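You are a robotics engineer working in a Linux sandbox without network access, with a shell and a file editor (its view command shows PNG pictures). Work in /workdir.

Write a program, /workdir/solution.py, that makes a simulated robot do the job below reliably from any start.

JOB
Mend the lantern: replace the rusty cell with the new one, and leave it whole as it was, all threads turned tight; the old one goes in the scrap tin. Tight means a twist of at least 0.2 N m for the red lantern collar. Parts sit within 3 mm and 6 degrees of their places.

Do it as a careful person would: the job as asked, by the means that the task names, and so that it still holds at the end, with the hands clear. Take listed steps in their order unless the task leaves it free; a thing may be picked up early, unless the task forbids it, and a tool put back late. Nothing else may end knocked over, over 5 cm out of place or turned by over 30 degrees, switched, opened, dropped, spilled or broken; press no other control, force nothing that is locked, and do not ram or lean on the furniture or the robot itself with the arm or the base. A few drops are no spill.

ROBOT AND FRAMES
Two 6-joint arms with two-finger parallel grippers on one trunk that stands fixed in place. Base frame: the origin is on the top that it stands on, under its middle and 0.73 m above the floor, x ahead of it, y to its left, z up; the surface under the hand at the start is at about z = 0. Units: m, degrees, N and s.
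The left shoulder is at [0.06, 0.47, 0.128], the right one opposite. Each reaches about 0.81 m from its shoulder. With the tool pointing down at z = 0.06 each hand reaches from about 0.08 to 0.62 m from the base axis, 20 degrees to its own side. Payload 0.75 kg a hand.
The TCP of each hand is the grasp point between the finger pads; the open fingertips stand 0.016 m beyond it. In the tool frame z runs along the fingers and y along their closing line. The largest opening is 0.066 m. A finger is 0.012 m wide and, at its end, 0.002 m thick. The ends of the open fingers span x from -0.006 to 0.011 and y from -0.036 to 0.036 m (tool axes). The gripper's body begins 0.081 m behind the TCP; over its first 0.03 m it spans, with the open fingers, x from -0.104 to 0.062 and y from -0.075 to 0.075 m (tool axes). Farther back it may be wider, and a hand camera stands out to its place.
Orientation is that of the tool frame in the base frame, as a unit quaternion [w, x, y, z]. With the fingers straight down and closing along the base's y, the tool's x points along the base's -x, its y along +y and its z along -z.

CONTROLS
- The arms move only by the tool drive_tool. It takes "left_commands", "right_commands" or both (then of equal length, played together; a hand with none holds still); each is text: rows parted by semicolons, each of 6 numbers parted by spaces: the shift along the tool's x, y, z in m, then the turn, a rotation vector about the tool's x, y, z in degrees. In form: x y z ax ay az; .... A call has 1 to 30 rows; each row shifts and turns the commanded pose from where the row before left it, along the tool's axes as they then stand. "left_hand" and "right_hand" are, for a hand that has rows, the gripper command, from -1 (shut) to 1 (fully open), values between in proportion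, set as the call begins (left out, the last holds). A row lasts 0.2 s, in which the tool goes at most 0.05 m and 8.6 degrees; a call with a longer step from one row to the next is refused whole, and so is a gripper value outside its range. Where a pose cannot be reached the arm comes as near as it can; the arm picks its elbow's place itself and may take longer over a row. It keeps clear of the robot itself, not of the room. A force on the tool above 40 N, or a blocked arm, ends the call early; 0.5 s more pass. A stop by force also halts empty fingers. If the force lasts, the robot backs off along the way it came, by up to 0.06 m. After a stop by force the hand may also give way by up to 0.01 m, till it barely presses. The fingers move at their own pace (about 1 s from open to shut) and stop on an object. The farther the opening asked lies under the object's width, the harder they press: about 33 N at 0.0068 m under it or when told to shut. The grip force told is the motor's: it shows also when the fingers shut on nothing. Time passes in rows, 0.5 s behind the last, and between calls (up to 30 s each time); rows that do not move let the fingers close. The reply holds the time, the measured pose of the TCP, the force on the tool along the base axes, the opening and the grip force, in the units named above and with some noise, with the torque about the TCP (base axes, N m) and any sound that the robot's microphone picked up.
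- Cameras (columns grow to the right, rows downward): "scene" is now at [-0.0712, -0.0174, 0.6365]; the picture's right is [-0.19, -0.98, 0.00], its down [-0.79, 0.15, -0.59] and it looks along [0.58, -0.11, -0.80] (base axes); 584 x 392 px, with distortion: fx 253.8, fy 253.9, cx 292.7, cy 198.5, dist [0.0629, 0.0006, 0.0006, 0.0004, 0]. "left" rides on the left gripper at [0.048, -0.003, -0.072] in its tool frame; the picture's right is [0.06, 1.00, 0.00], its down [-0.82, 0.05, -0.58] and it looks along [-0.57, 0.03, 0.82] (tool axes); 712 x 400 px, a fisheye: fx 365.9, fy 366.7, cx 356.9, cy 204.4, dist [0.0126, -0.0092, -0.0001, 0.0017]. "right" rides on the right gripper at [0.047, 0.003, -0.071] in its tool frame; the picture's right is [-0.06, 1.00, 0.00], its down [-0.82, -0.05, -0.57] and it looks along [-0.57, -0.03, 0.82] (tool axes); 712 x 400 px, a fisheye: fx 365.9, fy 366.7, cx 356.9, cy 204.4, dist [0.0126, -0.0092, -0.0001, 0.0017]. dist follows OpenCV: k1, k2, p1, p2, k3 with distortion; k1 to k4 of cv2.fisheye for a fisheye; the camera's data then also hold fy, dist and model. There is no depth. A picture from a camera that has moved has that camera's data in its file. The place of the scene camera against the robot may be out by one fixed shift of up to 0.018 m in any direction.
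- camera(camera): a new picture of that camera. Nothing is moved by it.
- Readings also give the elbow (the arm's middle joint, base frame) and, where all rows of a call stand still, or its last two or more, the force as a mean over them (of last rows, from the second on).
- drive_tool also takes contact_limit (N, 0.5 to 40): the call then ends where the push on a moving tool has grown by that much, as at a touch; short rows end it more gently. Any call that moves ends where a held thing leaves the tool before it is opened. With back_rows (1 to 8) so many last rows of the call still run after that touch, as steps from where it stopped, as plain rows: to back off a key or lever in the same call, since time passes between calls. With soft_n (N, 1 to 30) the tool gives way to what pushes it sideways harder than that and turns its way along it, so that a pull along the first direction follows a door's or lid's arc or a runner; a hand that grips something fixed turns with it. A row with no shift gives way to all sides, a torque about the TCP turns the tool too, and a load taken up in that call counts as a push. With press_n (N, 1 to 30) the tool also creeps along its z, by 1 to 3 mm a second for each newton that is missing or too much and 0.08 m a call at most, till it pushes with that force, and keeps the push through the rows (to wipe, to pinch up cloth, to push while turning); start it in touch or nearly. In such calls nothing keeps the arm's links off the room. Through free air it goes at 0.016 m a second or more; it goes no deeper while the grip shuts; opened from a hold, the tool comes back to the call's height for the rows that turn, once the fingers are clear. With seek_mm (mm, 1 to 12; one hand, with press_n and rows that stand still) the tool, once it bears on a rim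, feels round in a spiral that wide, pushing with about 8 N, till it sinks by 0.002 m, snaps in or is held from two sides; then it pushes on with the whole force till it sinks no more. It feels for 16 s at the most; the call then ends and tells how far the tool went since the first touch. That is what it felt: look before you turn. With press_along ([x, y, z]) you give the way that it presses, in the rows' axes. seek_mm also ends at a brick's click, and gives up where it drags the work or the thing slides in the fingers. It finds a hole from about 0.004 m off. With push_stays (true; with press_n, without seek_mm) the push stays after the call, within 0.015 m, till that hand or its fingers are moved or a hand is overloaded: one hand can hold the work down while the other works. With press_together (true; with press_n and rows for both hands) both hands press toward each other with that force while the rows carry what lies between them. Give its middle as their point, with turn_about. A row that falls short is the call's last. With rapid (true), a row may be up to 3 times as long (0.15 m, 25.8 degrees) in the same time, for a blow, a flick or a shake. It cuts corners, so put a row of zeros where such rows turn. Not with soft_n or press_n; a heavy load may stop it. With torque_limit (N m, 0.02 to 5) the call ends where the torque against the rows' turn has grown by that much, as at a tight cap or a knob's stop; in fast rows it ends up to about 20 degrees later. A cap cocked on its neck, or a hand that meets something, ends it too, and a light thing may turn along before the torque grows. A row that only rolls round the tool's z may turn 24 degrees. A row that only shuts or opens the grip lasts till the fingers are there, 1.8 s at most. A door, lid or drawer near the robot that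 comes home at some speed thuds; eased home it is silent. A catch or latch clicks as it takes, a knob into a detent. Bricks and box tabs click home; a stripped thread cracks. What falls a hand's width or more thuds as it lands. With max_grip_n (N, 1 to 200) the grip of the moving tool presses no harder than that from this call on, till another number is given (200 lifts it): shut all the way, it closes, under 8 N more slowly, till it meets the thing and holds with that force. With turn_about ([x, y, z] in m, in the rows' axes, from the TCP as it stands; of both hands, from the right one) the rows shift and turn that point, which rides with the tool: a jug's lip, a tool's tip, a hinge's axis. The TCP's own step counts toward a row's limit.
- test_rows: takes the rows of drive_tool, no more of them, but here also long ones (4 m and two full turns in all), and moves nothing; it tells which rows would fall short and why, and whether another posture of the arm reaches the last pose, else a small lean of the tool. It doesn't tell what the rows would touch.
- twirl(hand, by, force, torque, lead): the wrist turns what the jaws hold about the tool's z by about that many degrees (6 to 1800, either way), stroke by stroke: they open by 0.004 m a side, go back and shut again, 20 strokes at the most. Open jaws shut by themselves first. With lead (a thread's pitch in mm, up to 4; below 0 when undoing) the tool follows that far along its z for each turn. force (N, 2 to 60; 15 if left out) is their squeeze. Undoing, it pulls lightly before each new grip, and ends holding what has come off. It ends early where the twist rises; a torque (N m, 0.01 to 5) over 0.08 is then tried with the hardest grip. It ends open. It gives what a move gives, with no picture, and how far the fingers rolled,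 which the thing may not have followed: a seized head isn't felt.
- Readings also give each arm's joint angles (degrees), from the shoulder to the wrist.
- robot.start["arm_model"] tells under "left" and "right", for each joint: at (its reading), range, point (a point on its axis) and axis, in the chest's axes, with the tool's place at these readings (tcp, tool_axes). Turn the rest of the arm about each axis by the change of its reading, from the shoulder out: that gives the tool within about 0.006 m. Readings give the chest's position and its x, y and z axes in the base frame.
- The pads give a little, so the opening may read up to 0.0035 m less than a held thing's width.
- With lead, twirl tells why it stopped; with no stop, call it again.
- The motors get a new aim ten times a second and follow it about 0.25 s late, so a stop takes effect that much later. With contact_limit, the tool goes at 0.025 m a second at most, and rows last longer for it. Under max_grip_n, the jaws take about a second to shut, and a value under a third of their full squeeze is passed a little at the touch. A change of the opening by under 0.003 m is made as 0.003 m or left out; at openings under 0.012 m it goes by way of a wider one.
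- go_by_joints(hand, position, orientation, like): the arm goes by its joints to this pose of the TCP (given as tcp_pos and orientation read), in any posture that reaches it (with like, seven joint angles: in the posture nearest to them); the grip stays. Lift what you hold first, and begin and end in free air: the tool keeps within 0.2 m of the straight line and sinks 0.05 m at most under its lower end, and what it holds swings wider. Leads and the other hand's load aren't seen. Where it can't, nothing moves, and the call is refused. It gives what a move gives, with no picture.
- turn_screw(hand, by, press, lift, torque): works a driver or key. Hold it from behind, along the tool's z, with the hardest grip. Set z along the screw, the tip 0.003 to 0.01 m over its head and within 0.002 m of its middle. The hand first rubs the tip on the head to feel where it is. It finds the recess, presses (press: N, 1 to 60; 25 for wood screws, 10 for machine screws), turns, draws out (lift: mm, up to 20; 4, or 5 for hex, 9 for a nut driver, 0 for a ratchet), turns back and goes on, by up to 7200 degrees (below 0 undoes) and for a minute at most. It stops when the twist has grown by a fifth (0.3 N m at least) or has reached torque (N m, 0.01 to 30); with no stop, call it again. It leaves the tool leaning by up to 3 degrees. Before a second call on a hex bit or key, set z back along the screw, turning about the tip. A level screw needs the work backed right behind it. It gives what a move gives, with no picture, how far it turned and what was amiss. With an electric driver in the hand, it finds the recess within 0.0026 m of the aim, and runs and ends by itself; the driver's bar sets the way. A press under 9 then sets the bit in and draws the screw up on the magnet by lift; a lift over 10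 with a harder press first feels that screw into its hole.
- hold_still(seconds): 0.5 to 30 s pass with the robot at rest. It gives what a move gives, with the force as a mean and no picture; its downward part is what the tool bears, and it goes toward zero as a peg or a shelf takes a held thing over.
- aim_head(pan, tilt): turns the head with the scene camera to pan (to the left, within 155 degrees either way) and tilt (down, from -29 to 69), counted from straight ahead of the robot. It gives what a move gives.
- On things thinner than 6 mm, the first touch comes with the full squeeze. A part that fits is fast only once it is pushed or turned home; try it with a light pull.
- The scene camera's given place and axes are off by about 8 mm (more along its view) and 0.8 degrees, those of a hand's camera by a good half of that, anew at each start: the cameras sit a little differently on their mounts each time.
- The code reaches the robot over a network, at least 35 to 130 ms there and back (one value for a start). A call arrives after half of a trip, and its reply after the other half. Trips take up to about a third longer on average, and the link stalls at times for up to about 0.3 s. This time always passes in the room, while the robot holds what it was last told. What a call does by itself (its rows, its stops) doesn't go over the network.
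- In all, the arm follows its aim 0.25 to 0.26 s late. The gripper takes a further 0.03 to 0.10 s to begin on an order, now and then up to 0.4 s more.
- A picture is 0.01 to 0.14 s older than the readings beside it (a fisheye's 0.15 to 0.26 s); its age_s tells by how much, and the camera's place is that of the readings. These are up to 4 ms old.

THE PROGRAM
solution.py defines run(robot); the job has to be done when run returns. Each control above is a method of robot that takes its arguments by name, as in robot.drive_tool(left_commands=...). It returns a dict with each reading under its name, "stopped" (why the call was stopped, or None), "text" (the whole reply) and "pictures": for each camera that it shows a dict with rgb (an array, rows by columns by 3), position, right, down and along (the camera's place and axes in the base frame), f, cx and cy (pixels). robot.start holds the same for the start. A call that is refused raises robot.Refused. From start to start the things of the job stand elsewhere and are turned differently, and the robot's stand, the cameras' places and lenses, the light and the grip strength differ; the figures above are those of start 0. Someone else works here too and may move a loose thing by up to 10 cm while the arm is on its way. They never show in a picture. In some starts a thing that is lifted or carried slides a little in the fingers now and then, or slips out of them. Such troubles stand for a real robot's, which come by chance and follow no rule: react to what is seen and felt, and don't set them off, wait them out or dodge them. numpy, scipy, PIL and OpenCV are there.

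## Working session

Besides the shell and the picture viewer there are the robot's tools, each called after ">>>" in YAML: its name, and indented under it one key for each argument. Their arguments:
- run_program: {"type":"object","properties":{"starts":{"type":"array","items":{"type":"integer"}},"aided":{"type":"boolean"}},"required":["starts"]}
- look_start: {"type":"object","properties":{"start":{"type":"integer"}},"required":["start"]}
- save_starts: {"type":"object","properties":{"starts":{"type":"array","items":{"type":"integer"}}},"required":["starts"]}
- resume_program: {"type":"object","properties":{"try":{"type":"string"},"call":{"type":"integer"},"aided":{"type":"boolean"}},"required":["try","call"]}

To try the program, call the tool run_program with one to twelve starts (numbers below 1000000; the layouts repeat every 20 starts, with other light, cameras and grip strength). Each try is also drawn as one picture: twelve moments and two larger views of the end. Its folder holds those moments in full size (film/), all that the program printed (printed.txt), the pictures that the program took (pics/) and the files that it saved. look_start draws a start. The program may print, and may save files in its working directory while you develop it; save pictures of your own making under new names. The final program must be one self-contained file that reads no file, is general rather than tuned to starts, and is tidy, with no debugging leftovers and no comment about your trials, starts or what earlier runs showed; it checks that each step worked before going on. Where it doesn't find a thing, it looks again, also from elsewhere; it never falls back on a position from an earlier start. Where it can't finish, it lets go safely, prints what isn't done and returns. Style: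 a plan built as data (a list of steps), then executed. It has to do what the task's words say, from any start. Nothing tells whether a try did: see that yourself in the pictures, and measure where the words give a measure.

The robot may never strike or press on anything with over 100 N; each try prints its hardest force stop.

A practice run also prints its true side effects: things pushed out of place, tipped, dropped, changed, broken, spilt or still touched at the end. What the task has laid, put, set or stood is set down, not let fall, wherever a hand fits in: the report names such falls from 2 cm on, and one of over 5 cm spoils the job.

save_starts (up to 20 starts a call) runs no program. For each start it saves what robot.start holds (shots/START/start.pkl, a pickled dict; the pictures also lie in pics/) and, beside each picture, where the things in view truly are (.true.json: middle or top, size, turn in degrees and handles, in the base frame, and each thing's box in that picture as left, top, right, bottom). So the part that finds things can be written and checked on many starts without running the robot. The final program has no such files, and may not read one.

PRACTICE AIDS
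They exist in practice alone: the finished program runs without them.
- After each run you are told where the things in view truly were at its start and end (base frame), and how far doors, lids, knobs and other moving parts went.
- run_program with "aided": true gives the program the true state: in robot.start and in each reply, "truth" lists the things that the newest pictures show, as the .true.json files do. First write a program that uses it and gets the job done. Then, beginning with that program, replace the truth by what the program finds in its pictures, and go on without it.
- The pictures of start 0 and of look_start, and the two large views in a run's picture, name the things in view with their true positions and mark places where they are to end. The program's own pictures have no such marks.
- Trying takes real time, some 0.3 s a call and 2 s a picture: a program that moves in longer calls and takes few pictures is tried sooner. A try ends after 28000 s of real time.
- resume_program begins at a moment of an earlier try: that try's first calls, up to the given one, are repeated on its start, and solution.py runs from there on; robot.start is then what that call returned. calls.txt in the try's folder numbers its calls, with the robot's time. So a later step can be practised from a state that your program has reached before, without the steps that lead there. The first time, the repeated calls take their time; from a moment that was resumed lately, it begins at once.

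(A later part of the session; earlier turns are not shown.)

```bash
cd /workdir; cat src/30_calib.py src/40_shapes.py
```

```text
# ---------------------------------------------------------------- calibration

# Outer, end and inner edge of the +y finger (tool frame, y counted from its pad).
FINGER_EDGES = 1e-3 * np.array([[[8.4, 2.0, 16.0], [13.9, 14.3, -12.0]],
                                [[5.9, -0.4, 16.3], [-5.9, 0.5, 15.5]],
                                [[-1.7, 0.0, 16.0], [-23.9, 6.2, -45.0]]])
FOOT_HALF, FOOT_TOP, FRAME_TOP, SCREW_HALF, SCREW_RADIUS = 0.046, 0.036, 0.012, 0.056, 0.0035
CORNERS = np.array([[1, 1], [-1, 1], [-1, -1], [1, -1]], float)
SCREWS = np.c_[CORNERS * SCREW_HALF, np.full(4, FRAME_TOP + 0.001)]
LANTERN_TOP = 0.124


def finger_contour(opening):
    """Points and tangents of both fingers' outlines; the normals will point off the fingers."""
    points, tangents = [], []
    for (a, b), count, way in zip(FINGER_EDGES, (12, 4, 14), (1, -1, -1)):
        ends = (0.2, 0.8) if count == 4 else (0.1, 1.0)
        points.append(a + np.linspace(*ends, count)[:, None] * (b - a) + [0, opening / 2, 0])
        tangents.append(np.tile(way * (b - a), (count, 1)))
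    points, tangents = np.vstack(points), np.vstack(tangents)
    return np.vstack([points, points * [1, -1, 1]]), np.vstack([tangents, tangents * [-1, 1, -1]])


def finger_step(inner, outer):
    return ramp(inner.max(-1), 95, 70) * ramp(outer.max(-1) - inner.max(-1), 20, 50)


def see_fingers(view, mount, reach):
    """A function that tells how far a camera mount misses the fingers in this picture."""
    points, tangents = finger_contour(view.opening)
    pixels, normals = image_normals(view, mount, points, tangents)
    found, good = find_edges(view, pixels, normals, reach, finger_step)
    return lambda pose: ((view.pixels(points[good], pose) - found[good]) * normals[good]).sum(1)


def mount_prior(given, mount):
    error = given.error_to(mount)
    return np.r_[error[:3] @ given.R / [0.004, 0.004, 0.008], error[3:] / 0.005]


def fit_mount(view, given):
    """Where the camera sits on the gripper, from the fingers' outlines."""
    points, tangents = finger_contour(view.opening)
    normals = image_normals(view, given, points, tangents)[1]
    bright = cv2.GaussianBlur(ramp(view.rgb.max(2), 55, 95), (0, 0), 3)
    side = np.arange(-0.015, 0.0151, 0.0015)
    shifts = np.stack(np.meshgrid(side, side, np.arange(-0.026, 0.027, 0.002)), -1).reshape(-1, 3) @ given.R.T
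    pixels = view.pixels(points - shifts[:, None], given)
    contrast = (sample(bright, pixels + 5 * normals) - sample(bright, pixels - 5 * normals)).sum(1)
    mount = given.shifted(shifts[contrast.argmax()])
    for reach in (10, 5, 3):
        misses = see_fingers(view, mount, reach)
        mount = mount.nudged(solve(lambda x: np.r_[misses(mount.nudged(x)) / 0.5,
                                                   mount_prior(given, mount.nudged(x))], np.zeros(6), 1e-3))
    return mount if (np.abs(misses(mount)) < 1.5).sum() > 36 else None


def behind_cylinder(eye, points, radius, bottom, top):
    """Which points an upright cylinder round the origin hides from the eye."""
    line = points[:, None] + (eye - points)[:, None] * np.linspace(0.01, 0.9, 50)[:, None]
    return ((np.hypot(line[..., 0], line[..., 1]) < radius) & (line[..., 2] > bottom) & (line[..., 2] < top)).any(1)


def red_step(inner, outer):
    return ramp(redness(inner), 0.2, 0.3) * ramp(redness(inner) - redness(outer), 0.05, 0.2) \
        * ramp(outer.sum(-1) - inner.sum(-1), -30, 10)


def see_foot(view, camera, reach):
    """Misses of the red foot's outline, as a function of the camera's pose in the lantern's frame."""
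    points, tangents = [], []
    for a, b in zip(CORNERS * FOOT_HALF, np.roll(CORNERS, -1, 0) * FOOT_HALF):
        facing = camera.p[:2] @ unit(a + b) > FOOT_HALF + 0.03 * camera.p[2]
        line = a + np.linspace(0.08, 0.92, 14)[:, None] * (b - a)
        points.append(np.c_[line * 1.025, np.full(14, FRAME_TOP - 0.001)] if facing
                      else np.c_[line, np.full(14, FOOT_TOP - 0.002)])
        tangents.append(np.tile(np.r_[a - b, 0], (14, 1)))
    points, tangents = np.vstack(points), np.vstack(tangents)
    pixels, normals = image_normals(view, camera, points, tangents)
    found, good = find_edges(view, pixels, normals, reach, red_step)
    good &= ~behind_cylinder(camera.p, points, 0.031, FOOT_TOP, LANTERN_TOP)
    return lambda pose: ((view.pixels(points[good], pose) - found[good]) * normals[good]).sum(1)


def find_screw(view, camera, screw):
    """The pixel of a screw head's middle: a colourless disc in the wooden frame."""
    side = np.linspace(-3.6, 3.6, 49) * SCREW_RADIUS
    grid = np.stack([*np.meshgrid(side, side), np.zeros((49, 49))], -1)
    radius = np.linalg.norm(grid, axis=-1) / SCREW_RADIUS
    middle = screw.copy()
    for attempt in range(4):
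        pixels = view.pixels(middle + grid, camera)
        rgb = sample(view.rgb, pixels)
        tint = rgb[..., 0] - rgb[..., 2]
        wood = np.median(tint[(radius > 1.4) & (radius < 1.9)])
        if attempt == 0:
            discs = cv2.GaussianBlur(tint, (0, 0), 4) - cv2.GaussianBlur(tint, (0, 0), 8)
            middle += grid.reshape(-1, 3)[np.where(radius < 1.5, discs, np.inf).argmin()]
            continue
        depth = wood - np.percentile(tint[radius < 1.5], 15)
        if depth < 18 or not view.inside(pixels[radius < 1.6], 0).all():
            return None
        loss = (wood - tint) / depth
        weight = ramp(loss, 0.3, 0.7) * (radius < 1.6)
        middle += (weight[..., None] * grid).sum((0, 1)) / weight.sum()
    if (loss[(radius > 1.35) & (radius < 1.75)] > 0.6).mean() > 0.08 or (loss[radius < 0.7] > 0.5).mean() < 0.8:
        return None
    return view.pixels(middle, camera)


def see_screws(view, camera):
    """Misses of the frame's screws, as a function of the camera's pose in the lantern's frame."""
    hidden = behind_cylinder(camera.p, SCREWS, 0.032, FOOT_TOP, LANTERN_TOP)
    seen = [(screw, find_screw(view, camera, screw)) for screw in SCREWS[~hidden]]
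    points = np.array([screw for screw, pixel in seen if pixel is not None]).reshape(-1, 3)
    found = np.array([pixel for _, pixel in seen if pixel is not None]).reshape(-1, 2)
    return lambda pose: (view.pixels(points, pose) - found).ravel()


def match_foot(view, near):
    """The foot's rough pose: the red square that best fits the picture near this point."""
    side = np.arange(-0.14, 0.1401, 0.002)
    grid = np.stack([*np.meshgrid(near[0] + side, near[1] + side), np.full((len(side),) * 2, 0.03)], -1)
    pixels = view.pixels(grid)
    rgb = sample(view.rgb, pixels)
    red = (ramp(redness(rgb), 0.2, 0.3) * view.inside(pixels)).astype(np.float32)
    best, patch = (0.0, None), np.stack(np.meshgrid(*[np.arange(-35, 36) * 0.002] * 2), -1)
    for yaw in np.radians(np.arange(-45, 45, 5)):
        size = np.abs(patch @ about_z(yaw)[:2, :2]).max(-1)
        square = (size < FOOT_HALF) * 1.0 - (size > FOOT_HALF + 0.004) * (size < FOOT_HALF + 0.016)
        fit = cv2.matchTemplate(red, square.astype(np.float32), cv2.TM_CCORR) / (square > 0).sum()
        row, column = np.unravel_index(fit.argmax(), fit.shape)
        if fit.max() > best[0]:
            best = (fit.max(), Pose(about_z(yaw), at_height(grid[row + 35, column + 35], 0.0)))
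    return best[1] if best[0] > 0.45 else None


def fit_camera(view, lantern):
    """The camera's pose in the lantern's frame from this picture alone, or None."""
    rough = match_foot(view, lantern.p)
    if rough is None:
        return None
    start = camera = Pose(lantern.R, rough.p).inverse() @ view.pose
    for reach in (14, 9, 5, 3):
        foot, screws = see_foot(view, camera, reach), see_screws(view, camera)

        def misses(x):
            pose = camera.nudged(x)
            return np.r_[foot(pose) / 3, screws(pose) / (0.5 if reach < 9 else 3),
                         start.error_to(pose) / np.repeat([0.015, 0.04], 3)]
        camera = camera.nudged(solve(misses, np.zeros(6), 1e-3))
    return camera if (np.abs(foot(camera)) < 2.5).sum() > 10 else None


def calibrate(arm, views, cameras, lantern, lantern_known):
    """Fits joint offsets, camera mount and lantern pose to the screws, foot and fingers in the views.

    Returns the lantern's pose, the number of screws that agree, and their mean miss in pixels."""
    for _ in range(2):
        screws = [see_screws(view, camera) for view, camera in zip(views, cameras)]
        feet = [see_foot(view, camera, 3) for view, camera in zip(views, cameras)]
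        fingers = [see_fingers(view, arm.mount, 3) for view in views]

        def unpack(x):
            offsets, mount = arm.offsets + x[:6], arm.mount.nudged(x[6:12])
            frame = lantern.nudged([x[12], x[13], 0, 0, 0, x[14]])
            return offsets, mount, frame, [frame.inverse() @ arm.forward(v.joints + offsets) @ mount for v in views]

        def misses(x):
            offsets, mount, frame, poses = unpack(x)
            return np.concatenate([offsets / OFFSET_SPREAD, mount_prior(arm.given_mount, mount),
                                   x[12:] / (1e-4 if lantern_known else 0.1)]
                                  + [m(pose) / 0.3 for m, pose in zip(screws, poses)]
                                  + [m(pose) / 3.0 for m, pose in zip(feet, poses)]
                                  + [m(mount) / len(views) ** 0.5 for m in fingers])
        arm.offsets, arm.mount, lantern, cameras = unpack(solve(misses, np.zeros(15), 1e-3))
    for view, camera in zip(views, cameras):
        view.pose = lantern @ camera
    miss = np.linalg.norm(np.concatenate([m(c) for m, c in zip(screws, cameras)]).reshape(-1, 2), axis=1)
    return lantern, int((miss < 1.5).sum()), float(np.minimum(miss, 3).sum() / max(len(miss), 1))



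# ---------------------------------------------------------------- round parts

NEAR, FAR, ROUND = (0, 62), (118, 180), (0, 180)


class Shape:
    """A round part, measured in mm from the middle of its underside.

    rings: (radius, height, arc) of its visible circles; an arc is counted from the side that faces the eye.
    sides: (radius, from, to) of the walls whose outline shows."""

    def __init__(self, radius, height, colour, rings, sides):
        self.radius, self.height, self.colour = radius * 1e-3, height * 1e-3, colour
        self.rings, self.sides = rings, sides

    def outline(self, eye):
        """Points and tangents of the lines seen from the eye, in the part's own frame."""
        points, tangents = [], []
        for radius, z, (first, last) in self.rings:
            count = max(2, int((last - first) * radius ** 0.5 / 36))
            half = np.radians(first + (last - first) * (np.arange(count) + 0.5) / count)
            angle = np.r_[half, -half]
            points.append(np.c_[radius * np.cos(angle), radius * np.sin(angle), 0 * angle + z])
            tangents.append(np.c_[-np.sin(angle), np.cos(angle), 0 * angle])
        for radius, low, high in self.sides:
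            x = radius * min(0.95, 1e-3 * radius / np.hypot(*eye[:2]))
            z = np.arange(low, high, 4.0)
            for y in np.array([1, -1]) * np.sqrt(radius ** 2 - x ** 2):
                points.append(np.c_[0 * z + x, 0 * z + y, z])
                tangents.append(np.tile(UP, (len(z), 1)))
        facing = about_z(np.arctan2(eye[1], eye[0])).T
        return 1e-3 * np.vstack(points) @ facing, np.vstack(tangents) @ facing


def edge_tensor(view, blur):
    """Per pixel, the products of the colour gradients (xx, xy, yy)."""
    if blur not in view.tensors:
        image = cv2.GaussianBlur(np.sqrt(view.rgb + 8), (0, 0), blur)
        dy, dx = (blur * d for d in np.gradient(image, axis=(0, 1)))
        view.tensors[blur] = np.stack([(dx * dx).sum(2), (dx * dy).sum(2), (dy * dy).sum(2)], -1)
    return view.tensors[blur]


def edge_strength(view, pixels, normals, blur):
    """The gradient across and along a line with these normals."""
    xx, xy, yy = np.moveaxis(sample(edge_tensor(view, blur), pixels), -1, 0)
    x, y = normals[..., 0], normals[..., 1]
    across = np.maximum(xx * x * x + 2 * xy * x * y + yy * y * y, 0)
    return np.sqrt(across), np.sqrt(np.maximum(xx + yy - across, 0))


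def edge_merit(view, pixels, normals, blur):
    across, along = edge_strength(view, pixels, normals, blur)
    return (across - along) / (across + along + 0.25)


def nearest_edges(view, pixels, normals, reach):
    """The ridge of the gradient nearest to each pixel along its normal, and whether there is one."""
    steps = np.arange(-reach - 0.5, reach + 0.51, 0.5)
    across, along = edge_strength(view, pixels[:, None] + normals[:, None] * steps[:, None], normals[:, None], 1.0)
    before, here, after = across[:, :-2], across[:, 1:-1], across[:, 2:]
    ridge = (here >= before) & (here > after) & (here > 2 * along[:, 1:-1]) & (here > 0.06)
    merit = ridge * here ** 0.5 * np.exp(-(steps[1:-1] / reach) ** 2)
    best = np.arange(len(pixels)), merit.argmax(1)
    step = steps[1:-1][best[1]] + 0.25 * ((after - before) / np.maximum(2 * here - before - after, 1e-6))[best]
    good = ridge[best]
    return pixels + normals * (good * step)[:, None], good


def clear_of_fingers(view, points):
    """Which points the fingers do not hide from a hand's camera."""
    if view.tool is None:
        return np.ones(points.shape[:-1], bool)
    points, eye = view.tool.local(points), view.tool.local(view.pose.p)
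    hidden = np.zeros(points.shape[:-1], bool)
    for side in (1, -1):
        outer, _, inner = ((FINGER_EDGES + [0, view.opening / 2 - 0.0005, 0.0005]) * [1, side, 1]) - eye
        hidden |= (side * (points - eye) @ np.cross(*outer) < 0) & (side * (points - eye) @ np.cross(*inner) > 0) \
            & (side * points[..., 1] > view.opening / 2 + 0.002)
    return ~hidden


def fit_shape(view, shape, guess, freedoms):
    """The pose near the guess at which the shape's lines lie on edges, and the share of them that do.

    freedoms: (six-vector of shift and turn in the base's axes, span to search either way, spread)."""
    ways, spans, spreads = (np.array(column, float) for column in zip(*freedoms))

    def lines(pose):
        points, tangents = shape.outline(pose.local(view.pose.p))
        pixels, normals = image_normals(view, view.pose, pose.apply(points), tangents @ pose.R.T)
        seen = view.inside(pixels) & clear_of_fingers(view, pose.apply(points))
        return points[seen], pixels[seen], normals[seen], seen.mean()

    def posed(x):
        return guess.nudged(x @ ways)

    x = np.zeros(len(ways))
    for blur, span in ((2.5, spans), (1.2, None)):
        points, pixels, normals, share = lines(posed(x))
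        if share < 0.4:
            return guess, 0.0
        moves = np.array([view.pixels(posed(x + 1e-4 * e).apply(points)) - pixels for e in np.eye(len(x))]) / 1e-4
        pace = 1.3 * blur / np.sqrt(((moves * normals).sum(-1) ** 2).mean(1))
        counts = np.ceil(span / pace) if span is not None else np.full(len(x), 2) * (spans > 0)
        grid = np.stack(np.meshgrid(*[np.arange(-n, n + 1) * p for n, p in zip(counts, pace)]), -1).reshape(-1, len(x))
        nudges, world = grid @ ways, points @ posed(x).R.T
        trials = view.pixels(posed(x).p + world + nudges[:, None, :3] + np.cross(nudges[:, None, 3:], world))
        x = x + grid[edge_merit(view, trials, normals, blur).mean(1).argmax()]
    for reach in (3, 2, 1.5):
        points, pixels, normals, share = lines(posed(x))
        found, good = nearest_edges(view, pixels, normals, reach)

        def misses(x):
            return ((view.pixels(posed(x).apply(points)) - found) * normals).sum(1)[good]
        x = solve(lambda x: np.r_[misses(x) / 0.5, x / spreads], x, 1e-3)
    return posed(x), float((np.abs(misses(x)) < 1.0).sum() / max(len(points), 1)) * (share > 0.4)


def free(way, span, spread, turn=False):
    return (np.r_[0, 0, 0, way] if turn else np.r_[way, 0, 0, 0]), span, spread


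def upright(point):
    return Pose(np.eye(3), point)


def on_level(span):
    return [free([1, 0, 0], span, 0.02), free([0, 1, 0], span, 0.02)]


COLLAR = Shape(29, 42, "red", [(23.5, 42, ROUND), (27.5, 42, (100, 180)), (28, 0, NEAR), (25, 0, (135, 180))], [(29, 6, 26)])
GLOBE = Shape(22.5, 65, "grey", [(22.5, 62, (95, 180)), (19, 65, ROUND), (24.5, 0, NEAR), (22.5, 3, NEAR)], [(22.5, 12, 58)])
HEAD = Shape(19, 58, "grey", [(24.5, 0, NEAR), (19, 3, NEAR), (19, 26, NEAR), (17, 42, (0, 125)), (7.5, 57, (100, 180))], [(19, 8, 40), (7.5, 44, 56)])
NEW_CELL = Shape(16, 70, "blue", [(16, 66, (100, 180)), (12, 67, ROUND), (15.5, 0, NEAR)], [(16, 4, 64)])
OLD_CELL = Shape(16, 70, "rust", [(16, 66, (100, 180)), (5, 69, ROUND), (15.5, 0, NEAR)], [(16, 4, 64)])
NECK = Shape(24.5, 56, "black", [(24.5, 55.5, (100, 180)), (24.5, 36, NEAR)], [(24.5, 39, 54)])
```

```bash
cd /workdir; cat dev/rec.py dev/e5.py dev/e8.py dev/off.py dev/s1.py dev/s2.py
```

```text
import pickle, time
np.set_printoptions(precision=4, suppress=True, linewidth=200)
class Rec:
    def __init__(s, robot):
        s._r=robot; s.start=robot.start; s.Refused=robot.Refused; s.log=[]; s.f=open('notes.txt','w'); s.last=robot.start
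    def __getattr__(s, name):
        def f(**k):
            r=getattr(s._r,name)(**k)
            s.log.append((name,k,r))
            if 'clock' in r: s.last=r
            extra=[l for l in r['text'].split('\n') if l and not l.startswith(('clock','left','right','chest','head pan','taken'))]
            if extra or r['stopped']: s.note('   [%s]'%name,r['stopped'],extra)
            return r
        return f
    def note(s,*a): print('#%d t%.0f'%(len(s.log),s.last['clock']),*a,file=s.f,flush=True)
    def dump(s,extra=None): pickle.dump((s.start,s.log,extra),open('log.pkl','wb'))
def truth(r,name):
    for t in (r['truth']['things'] if isinstance(r['truth'],dict) else r['truth']):
        if t['name']==name and 'centre' in t: return t
def mm(v): return (np.asarray(v)*1000).round(1)
def dg(v): return np.degrees(v).round(2)
SURVEY=[(0,0,0,0.045,0.17),(50,0,0,0.04,0.17),(50,0,0,0.09,0.22),(0,20,15,0.09,0.18),(-50,0,0,0.04,0.17),(-50,-12,-15,0.02,0.19),(0,0,0,0.1,0.16),(-10,0,0,0.02,0.2),
 (0,10,-15,0.07,0.17),(90,0,0,0.05,0.17),(30,-15,0,0.0,0.17),(-30,25,0,0.11,0.15)]
def survey(rb,arm,lantern,known,poses):
    views,cams=[],[]
    base=bearing(arm.shoulder,lantern.p)
    for yaw,lean,roll,back,z in poses:
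        yaw=base+np.radians(yaw); lean=np.radians(lean); roll=np.radians(roll)
        for extra in range(0,40,5):
            R=rotation(np.radians(extra)*np.array([np.sin(base),-np.cos(base),0]))
            g=hand_pose([0,0,0],yaw,lean,roll); g.p=about_z(yaw)@[-back,-np.tan(roll)*(z-.03),z]
            g=Pose(R@g.R,lantern.p+R@g.p)
            if arm.reaches(g): break
        arm.move(g); rb.note('view',extra,mm(arm.pose.error_to(g)[:3]),dg(arm.pose.error_to(g)[3:]))
        v=arm.look()
        if not views:
            arm.mount=fit_mount(v,arm.given_mount); v.pose=arm.pose@arm.mount
            if not known: lantern=match_foot(v,lantern.p)
        c=fit_camera(v,lantern)
        if c is None: rb.note('no fit'); continue
        views.append(v);cams.append(c)
    t=time.time();lantern,n,m=calibrate(arm,views,cams,lantern,known)
    rb.note('calib',n,m,dg(arm.offsets),mm(arm.mount.p),mm(lantern.p),dg(rotation_vector(lantern.R)),time.time()-t)
    return lantern,views
SHORT={'white light head':'head','silver reflector':'refl','clear lantern globe':'globe','red lantern collar':'collar','red lantern foot':'foot'}
def things(rb,r):
    T=r['truth']['things'] if isinstance(r['truth'],dict) else r['truth']
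    out=[]
    for t in T:
        if 'centre' in t and (t['name'] in SHORT or 'cell' in t['name']):
            s='%s %s y%d t%d'%(SHORT.get(t['name'],t['name']),' '.join('%d'%round(v*1000) for v in t['centre']),t['yaw'],t.get('tilt',0))
            if rb.__dict__.setdefault('seen',{}).get(t['name'])!=s: out.append(s)
            rb.seen[t['name']]=s
    if out: rb.note('          ',' | '.join(out))
def state(rb,arm,tag=''):
    p=arm.pose; rb.note(tag,mm(p.p),'tilt',dg(p.R[:2,2]),'yaw %.1f'%np.degrees(yaw_of(p)),'w',arm.opening,'sq',arm.squeeze,'F',arm.force,'M',arm.moment)
def peek(rb,arm,tag=''):
    v=arm.look(); state(rb,arm,tag); things(rb,rb.log[-1][2]); return v
def nudge(a,shift,turn=(0,0,0),rest=3,**k):
    C=a.forward(a.command+a.offsets).nudged(np.r_[shift,turn]);q=a.inverse(C,a.command)
    a.wig=-getattr(a,'wig',1);q[5]+=a.wig*np.radians(1.0)
    a.send([q]*(1+rest),**k);a.fz=a.reply[a.side+'_mean force'][2] if a.side+'_mean force' in a.reply else a.force[2]
def lower(rb,a,goal,step=.002,extra=4.,steer=.7,log=None):
    base=[];out=[];ok=False
    for i in range(60):
        e=a.pose.error_to(goal)
        if e[2]>-.0005: ok=True;break
        free=a.command-a.joints if not base or a.fz<np.median(base)+1 else free
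        nudge(a,[steer*e[0],steer*e[1],max(-step,e[2]-.0005)],[.3*e[3],.3*e[4],0])
        e=a.pose.error_to(goal);out.append('%.1f(%.1f,%.1f)F%.1f'%(a.pose.p[2]*1000,e[0]*1000,e[1]*1000,a.fz))
        if len(base)>=2 and a.fz>np.median(base)+extra: break
        if len(base)<4: base.append(a.fz)
    rb.note('lower',log,ok,' '.join(out))
    if not ok: a.send([a.joints+free]*3)
    a.slack=np.array([0,1,1,0,-1,0])*a.band*0
    return ok
def centre(rb,a,goal):
    out=[]
    for i in range(10):
        e=a.pose.error_to(goal);out.append('(%.1f,%.1f)'%(e[0]*1000,e[1]*1000))
        if np.hypot(e[0],e[1])<.0004: break
        nudge(a,[.8*e[0],.8*e[1],0])
    rb.note('centre',' '.join(out))
def run(robot):
    rb=Rec(robot); rng=np.random.default_rng(0)
    try:
        left,right=Arm(rb,'left'),Arm(rb,'right')
        L=np.array(truth(robot.start,'red lantern collar')['centre']); L[2]=0
        right.move(hand_pose([0.22,-0.3,0.22],0.5))
        lantern,views=survey(rb,left,Pose(np.eye(3),L),True,SURVEY)
        yaw=bearing(left.shoulder,L); P=lantern.p; y0=yaw
        H=lambda p,z:hand_pose(at_height(p,z),yaw)
        def go(p,z,stride=.02,within=.0015): left.move(H(p,z),stride=stride,within=within)
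        def roll(a,dz=0,per=20,**k):
            n=int(np.ceil(abs(a)/per));C=left.forward(left.command+left.offsets);q=left.command;qs=[]
            for i in range(1,n+1):
                q=left.inverse(Pose(C.R@about_z(np.radians(a)*i/n),C.p+[0,0,dz*i/n]),q);qs.append(q)
            return left.send(qs,**k)
        def around(p,z=.17):
            for dy,back,zz in ((0,.06,z),(.9,.05,z),(-.9,.03,z-.02)):
                left.move(hand_pose(at_height(p,zz)+about_z(yaw+dy)@[-back,0,0],yaw+dy)); peek(rb,left,'around')
        def grip(p,z,n):
            go(p,.17); go(p,z+.012,.01,None); lower(rb,left,H(p,z),.003,log='grip'); centre(rb,left,H(p,z)); left.set_opening(0,max_grip_n=n); peek(rb,left,'grip'); return left.pose.p.copy()
        def tolerance(G,rise,name):
            for off in ([0,0],[.0015,0],[0,-.0025],[-.0035,0]):
                Q=G+np.r_[off,0]; go(G,G[2]+rise+.005,.006,None); go(Q,G[2]+rise+.02,.01); lower(rb,left,H(Q,G[2]+rise+.002),.003,log='hover'); centre(rb,left,H(Q,0))
                lower(rb,left,H(Q,G[2]+rise-.012),.002,6,steer=0,log=(name,off,'rim at %.1f'%(1000*(G[2]+rise)))); peek(rb,left,'tried')
            go(G,G[2]+rise+.005,.006,None); go(G,.19)
        def put(S,z):
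            go(S,.19); go(S,z+.02); peek(rb,left,'over spot')
            lower(rb,left,H(S,z-.01),.003,log='put expected %.1f'%(z*1000)); peek(rb,left,'set'); left.set_opening(.066); peek(rb,left,'open'); g=left.pose.p.copy();go(S,.19,.015,None); around(S,.14); return g
        def insert(G,rise,name):
            go(G,.19); go(G,G[2]+rise+.02,.01); lower(rb,left,H(G,G[2]+rise+.002),.003,log='hover'); centre(rb,left,H(G,0)); peek(rb,left,'hover')
            lower(rb,left,H(G,G[2]-.005),.003,6,steer=0.2,log=(name,'seat at %.1f'%(1000*G[2]))); peek(rb,left,'in')
        go(P,.15); go(P,.105,.01); go(P,.068,.01)
        roll(90)
        for k in range(7):
            yaw=yaw_of(left.pose); go(P,.068+.002*k,.01,.001)
            left.set_opening(0,max_grip_n=25)
            roll(-180,.002); peek(rb,left,'turned %d'%k)
            left.set_opening(.066); roll(180 if k<6 else 90)
        yaw=y0; go(P,.082,.01,.001); left.set_opening(0,max_grip_n=25); peek(rb,left,'grip'); G1=left.pose.p.copy()
        spots=[np.array(s) for s in ([.36,.29,0],[.28,.31,0],[.2,.2,0],[.2,.1,0])]
        tolerance(G1,.124-.051,'collar'); g1=put(spots[0],G1[2]-.051); around(P)
        G2=grip(P,.108,25); tolerance(G2,.098-.059,'globe'); g2=put(spots[1],G2[2]-.059); around(P)
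        G3=grip(P,.078,25); tolerance(G3,.076-.056,'head'); g3=put(spots[2],G3[2]-.056); around(P)
        G4=grip(P,.075,25); tolerance(G4,.056-.008,'cell'); g4=put(spots[3],G4[2]-.008); around(P)
        for g,G,rise,name in ((g4,G4,.048,'cell'),(g3,G3,.02,'head'),(g2,G2,.039,'globe'),(g1,G1,.073,'collar')):
            grip(g,g[2],25); go(g,.19,.015,None); peek(rb,left,'held'); insert(G,rise,name); left.set_opening(.066)
            if name!='collar': go(G,.17,.01,None); peek(rb,left,'left')
        roll(-90)
        for k in range(9):
            yaw=yaw_of(left.pose); go(P,max(.068,.081-.002*k),.01,.001)
            left.set_opening(0,max_grip_n=30); nudge(left,[0,0,-.005]); out=[]
            for j in range(6):
                roll(30,-.0003,10); out.append('%.2f/%.1f/%.1f'%(left.moment[2],left.force[2],left.pose.p[2]*1000))
                if abs(left.moment[2])>.3: break
            rb.note(*out); peek(rb,left,'turned %d'%k)
            left.set_opening(.066)
            if j<5: break
            roll(-180)
        yaw=yaw_of(left.pose); go(P,.17,.01,None); peek(rb,left,'end')
    finally: rb.dump()
import sys,pickle,time;sys.path.insert(0,'.')
import numpy as np
exec(''.join(open(f).read() for f in sorted(__import__('glob').glob('src/[1-5]*.py'))))
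np.set_printoptions(precision=4, suppress=True, linewidth=200)
class R: pass
def load(f,h):
    st,log=pickle.load(open(f,'rb'))[:2];r=R();r.start=st;a=Arm(r,h);V=[]
    for i,(n,k,q) in enumerate(log):
        if n!='camera': a.read(q)
        elif k['camera']==h:
            v=View(q['pictures'][h]);v.joints,v.opening,v.i,v.truth=a.joints,a.opening,i+1,q.get('truth');V.append(v)
    return a,V,st
def truth(T,name):
    for t in (T['things'] if isinstance(T,dict) else T):
        if t['name']==name and 'centre' in t: return np.array(t['centre'])
def mm(v): return (np.asarray(v)*1000).round(1)
def dg(v): return np.degrees(v).round(2)
def calibrated(f,h,L,n=12):
    a,V,st=load(f,h);a.mount=fit_mount(V[0],a.given_mount);lan=Pose(np.eye(3),L);W=V[:n]
    for v in W: v.pose=a.forward(v.joints)@a.mount
    C=[fit_camera(v,lan) for v in W];W=[v for v,c in zip(W,C) if c is not None];C=[c for c in C if c is not None]
    lan=calibrate(a,W,C,lan,False)[0]
    for v in V: v.tool=a.forward(v.joints+a.offsets);v.pose=v.tool@a.mount
    return a,V,lan
def draw(v,shape,pose,S=300,text=''):
    pts,tan=shape.outline(pose.local(v.pose.p));px=v.pixels(pose.apply(pts));c=(px.max(0)+px.min(0))/2;k=S/(np.ptp(px,axis=0).max()*1.2)
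    M=np.array([[-k,0,S/2+k*c[0]],[0,-k,S/2+k*c[1]]]);im=cv2.warpAffine((255*(v.rgb/255)**.75).astype(np.uint8)[...,::-1].copy(),M,(S,S),flags=cv2.INTER_CUBIC)
    for p,ok in zip(px,clear_of_fingers(v,pose.apply(pts))): cv2.circle(im,tuple(np.round((M@[*p,1])*8).astype(int)),7,(0,255,0) if ok else (255,0,255),-1,cv2.LINE_AA,3)
    cv2.putText(im,text,(3,12),0,.42,(0,255,255));return im
def sheet(ims,cols,out='dev/m.png'):
    ims=list(ims)
    while len(ims)%cols: ims.append(ims[0]*0)
    cv2.imwrite(out,np.vstack([np.hstack(ims[i:i+cols]) for i in range(0,len(ims),cols)]))
exec(open('dev/off.py').read())
NAMES={'red lantern collar':('COLLAR',.021),'clear lantern globe':('GLOBE',.0325),'white light head':('HEAD',.029),'cell':('NEW_CELL',.035),'rusty cell':('OLD_CELL',.035),'red lantern foot':('NECK',.028)}
D={}
for run in ('008','013'):
    a,V,lan=calibrated(f'runs/{run}_start0/log.pkl','left',[.33,.16,0]);sh=lan.p-[.33,.16,0]
    for v in V:
        T={n:truth(v.truth,n) for n in NAMES}
        for n,(key,half) in NAMES.items():
            if T[n] is None: continue
            p=T[n]+sh-[0,0,half];inl=lambda m:T[m] is not None and gap(T[m],[.33,.16])<.01 and T[m][2]<.14
            if key=='NECK' and inl('white light head'): continue
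            if key=='HEAD' and inl(n) and inl('clear lantern globe'): continue
            if key=='GLOBE' and inl(n) and inl('red lantern collar'): continue
            if key=='COLLAR' and inl(n): continue
            if key=='OLD_CELL' and inl('white light head'): continue
            held=v.opening<.06 and gap(p,v.tool.p)<.012 and abs(T[n][2]-v.tool.p[2])<.035
            if v.opening<.06 and not held: continue
            for z in (0,.008,.056,.059):
                if abs(p[2]-z)<.0012: p[2]=z;break
            else:
                if not held: continue
            if np.linalg.norm(p-v.pose.p)>.3: continue
            D.setdefault(key,[]).append((v,p,held,f'{run}/{v.i}'))
for v in [d[0] for k in D for d in D[k]]: v.truth=None
pickle.dump({k:[(v.__dict__|{'pose':(v.pose.R,v.pose.p),'tool':(v.tool.R,v.tool.p),'rgb':v.rgb.astype(np.uint8)},p,h,n) for v,p,h,n in D[k]] for k in D},open('dev/D.pkl','wb'))
print({k:len(D[k]) for k in D})
exec(open('dev/off.py').read())
D=pickle.load(open('dev/D.pkl','rb'))
def mk(d):
    v=View.__new__(View);v.__dict__=dict(d,tensors={});v.pose=Pose(*d['pose']);v.tool=Pose(*d['tool']);v.rgb=d['rgb'].astype(np.float32);return v
key=sys.argv[1];shape=globals()[key];items=[]
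for d,p,held,name in D[key]:
    v=mk(d);t=v.tool.R
    fr=on_level(.006) if not held else [free(t[:,0],.004,.005),free(t[:,1],.001,.001),free(t[:,2],.002,.001),free(t[:,1],0,.01,True),free(t[:,0],0,.01,True)]
    pose,sc=fit_shape(v,shape,upright(p),fr)
    if sc>0: items.append([v,pose,fr,sc,name,p])
def setdims(x):
    n=len(shape.rings);shape.rings=[(x[2*i],x[2*i+1],r[2]) for i,r in enumerate(shape.rings)];shape.sides=[(x[2*n+i],*s[1:]) for i,s in enumerate(shape.sides)]
x0=np.array([c for r in shape.rings for c in r[:2]]+[s[0] for s in shape.sides],float);x=x0.copy()
cnt=lambda:[len(Shape(1,1,'',[r],[]).outline(np.array([1.,0,1]))[0]) for r in shape.rings]+[len(Shape(1,1,'',[],[s]).outline(np.array([1.,0,1]))[0]) for s in shape.sides]
if len(sys.argv)>2:
  for reach in (5,4,4,3,3,2,2,2):
    H=np.eye(len(x))/1.**2;b=(x0-x)/1.**2;grp=np.repeat(np.arange(len(cnt())),cnt());st=[]
    for it in items:
        v,pose,fr,sc,name,p=it
        if sc<np.median([i[3] for i in items])*.7: continue
        eye=pose.local(v.pose.p);pts,tan=shape.outline(eye);px,nr=image_normals(v,v.pose,pose.apply(pts),tan@pose.R.T);f,g=nearest_edges(v,px,nr,reach);vis=v.inside(px)&clear_of_fingers(v,pose.apply(pts));g&=vis
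        r=((f-px)*nr).sum(1);w=g/(1+(r/(.4*reach))**2)**2/4;st.append([[vis[grp==k].sum(),(g&(abs(r)<1))[grp==k].sum()] for k in range(grp.max()+1)])
        d=lambda q:((v.pixels(q)-px)*nr).sum(1)/.01
        dr=d(pose.apply(pts+1e-5*unit(pts*[1,1,0])));dz=d(pose.apply(pts+[0,0,1e-5]));n=len(shape.rings)
        A=np.array([c*(grp==k) for k in range(n) for c in (dr,dz)]+[dr*(grp==k) for k in range(n,grp.max()+1)]).T
        B=np.array([d(pose.nudged(q[0]*1e-5).apply(pts)) for q in fr]).T;Hb=B.T@(B*w[:,None])+np.diag([1/(q[2]*1000)**2 for q in fr]);K=(A*w[:,None]).T@B@np.linalg.inv(Hb)
        H+=(A*w[:,None]).T@A-K@(B*w[:,None]).T@A;b+=A.T@(w*r)-K@B.T@(w*r)
    x+=np.linalg.solve(H,b);setdims(x)
    for it in items: it[1],it[3]=fit_shape(it[0],shape,upright(it[5]),it[2])
  st=np.sum(st,0);print([(round(r,1),round(z,1),a) for r,z,a in np.array(shape.rings,object)],np.round(shape.sides,1).tolist(),(st[:,1]/st[:,0]).round(2))
items=items[::int(np.ceil(len(items)/24))]
sheet([draw(v,shape,pose,300,'%s %.2f %s'%(name,sc,mm(pose.p-p))) for v,pose,fr,sc,name,p in items],6)
```

```bash
cd /workdir; ls runs/013_start0/pics | head -100 | tr '\n' ' '; cat dev/mont.py dev/crop.py; ls shots | tr '\n' ' '
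```

```text
000_left.json 000_left.png 000_right.json 000_right.png 000_scene.json 000_scene.png 005_left.json 005_left.png 008_left.json 008_left.png 012_left.json 012_left.png 015_left.json 015_left.png 019_left.json 019_left.png 022_left.json 022_left.png 026_left.json 026_left.png 029_left.json 029_left.png 033_left.json 033_left.png 037_left.json 037_left.png 040_left.json 040_left.png 044_left.json 044_left.png 057_left.json 057_left.png 066_left.json 066_left.png 074_left.json 074_left.png 085_left.json 085_left.png 093_left.json 093_left.png 102_left.json 102_left.png 112_left.json 112_left.png 120_left.json 120_left.png 148_left.json 148_left.png 176_left.json 176_left.png 203_left.json 203_left.png 236_left.json 236_left.png 245_left.json 245_left.png 258_left.json 258_left.png 261_left.json 261_left.png 265_left.json 265_left.png 269_left.json 269_left.png 272_left.json 272_left.png 275_left.json 275_left.png 278_left.json 278_left.png 282_left.json 282_left.png 300_left.json 300_left.png 326_left.json 326_left.png 353_left.json 353_left.png 387_left.json 387_left.png 422_left.json 422_left.png 432_left.json 432_left.png 444_left.json 444_left.png 447_left.json 447_left.png 451_left.json 451_left.png 454_left.json 454_left.png 457_left.json 457_left.png 461_left.json 461_left.png 464_left.json 464_left.png 467_left.json 467_left.png import sys,cv2,numpy as np
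# usage: mont.py out cols scale rot files...
out,cols,sc,rot=sys.argv[1],int(sys.argv[2]),float(sys.argv[3]),int(sys.argv[4])
ims=[]
for f in sys.argv[5:]:
    im=cv2.imread(f)
    if rot: im=im[::-1,::-1].copy()
    im=cv2.resize(im,(int(712*sc),int(400*sc)),interpolation=cv2.INTER_CUBIC if sc>1 else cv2.INTER_AREA)
    cv2.putText(im,f.split('/')[-1][:-4],(4,16),0,0.5,(0,255,255),1)
    ims.append(im)
while len(ims)%cols: ims.append(ims[0]*0)
cv2.imwrite(out,np.vstack([np.hstack(ims[i:i+cols]) for i in range(0,len(ims),cols)]))
import sys,cv2,numpy as np
# crop.py out scale x0 y0 x1 y1 files (side by side, grid ticks)
out,sc=sys.argv[1],int(sys.argv[2]);x0,y0,x1,y1=map(int,sys.argv[3:7]);ims=[]
for f in sys.argv[7:]:
    im=cv2.resize(cv2.imread(f)[y0:y1,x0:x1],None,fx=sc,fy=sc,interpolation=cv2.INTER_CUBIC)
    for x in range((x0+19)//20*20,x1,20):
        X=int((x-x0+.5)*sc);cv2.line(im,(X,0),(X,8),(0,255,255),1);cv2.putText(im,str(x),(X-10,20),0,0.35,(0,255,255),1)
    for y in range((y0+19)//20*20,y1,20):
        Y=int((y-y0+.5)*sc);cv2.line(im,(0,Y),(8,Y),(0,255,255),1);cv2.putText(im,str(y),(10,Y+4),0,0.35,(0,255,255),1)
    ims.append(im)
cv2.imwrite(out,np.hstack(ims))
0 1 10 11 12 13 14 15 16 17 18 19 2 3 4 5 6 7 8 9 
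```

View /workdir/start0/pics/000_scene.png

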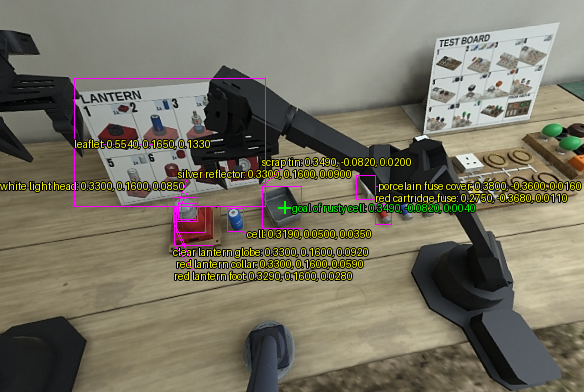

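View /workdir/runs/013_start0/film.png

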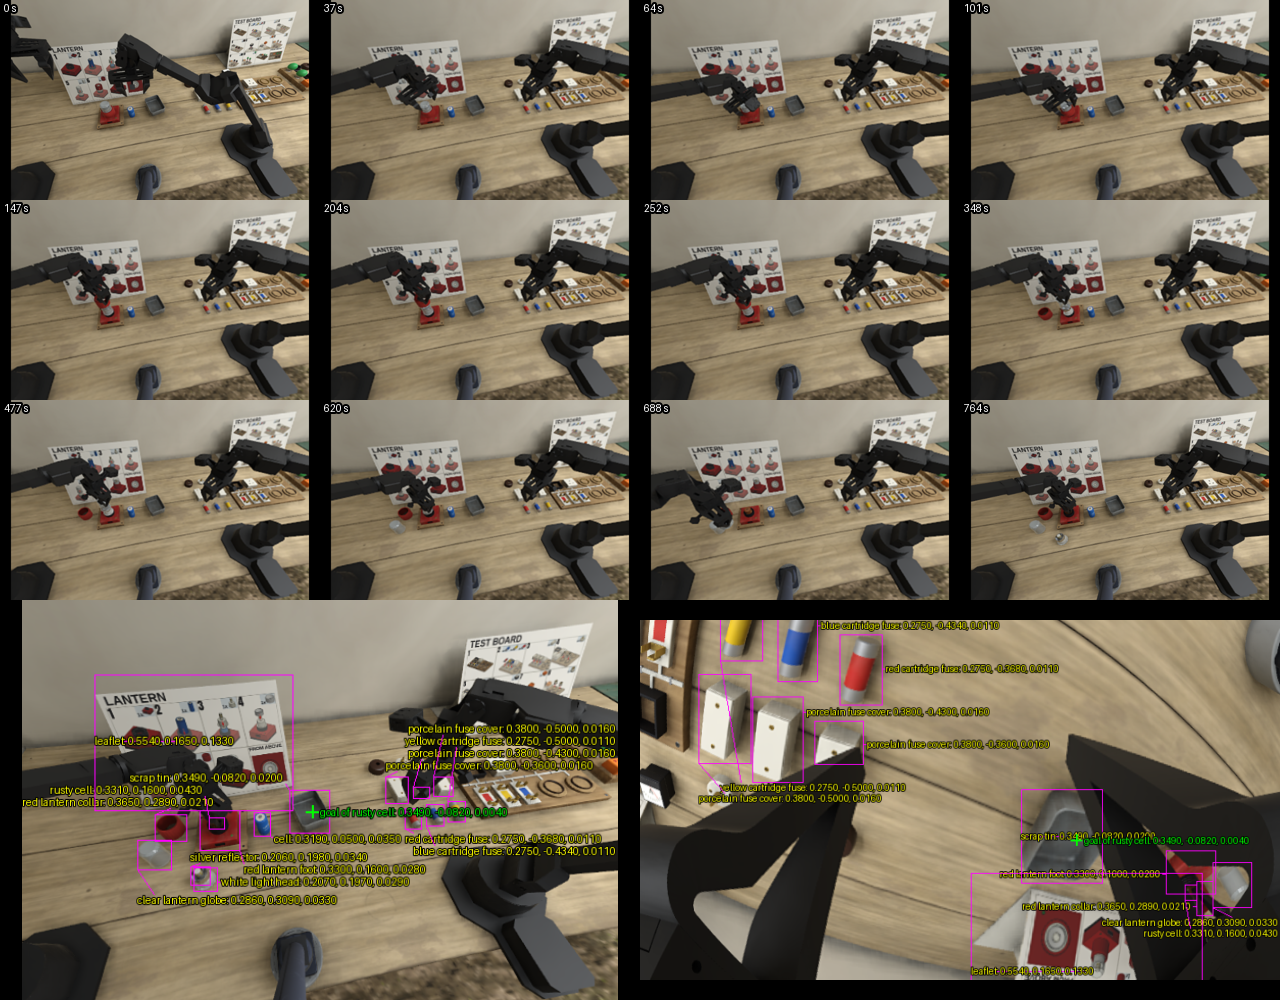

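```bash
cd /workdir; P=runs/013_start0/pics; python dev/mont.py dev/m.png 3 0.75 1 $P/005_left.png $P/057_left.png $P/120_left.png $P/245_left.png $P/265_left.png $P/300_left.png $P/432_left.png $P/451_left.png $P/457_left.png $P/467_left.png $(ls $P/*_left.png | tail -9 | head -8); ls $P/*_left.png | tail -30 | tr '\n' ' '
```

```text
runs/013_start0/pics/282_left.png runs/013_start0/pics/300_left.png runs/013_start0/pics/326_left.png runs/013_start0/pics/353_left.png runs/013_start0/pics/387_left.png runs/013_start0/pics/422_left.png runs/013_start0/pics/432_left.png runs/013_start0/pics/444_left.png runs/013_start0/pics/447_left.png runs/013_start0/pics/451_left.png runs/013_start0/pics/454_left.png runs/013_start0/pics/457_left.png runs/013_start0/pics/461_left.png runs/013_start0/pics/464_left.png runs/013_start0/pics/467_left.png runs/013_start0/pics/478_left.png runs/013_start0/pics/501_left.png runs/013_start0/pics/532_left.png runs/013_start0/pics/553_left.png runs/013_start0/pics/581_left.png runs/013_start0/pics/590_left.png runs/013_start0/pics/602_left.png runs/013_start0/pics/605_left.png runs/013_start0/pics/609_left.png runs/013_start0/pics/612_left.png runs/013_start0/pics/616_left.png runs/013_start0/pics/619_left.png runs/013_start0/pics/622_left.png runs/013_start0/pics/625_left.png runs/013_start0/pics/645_left.png 
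```

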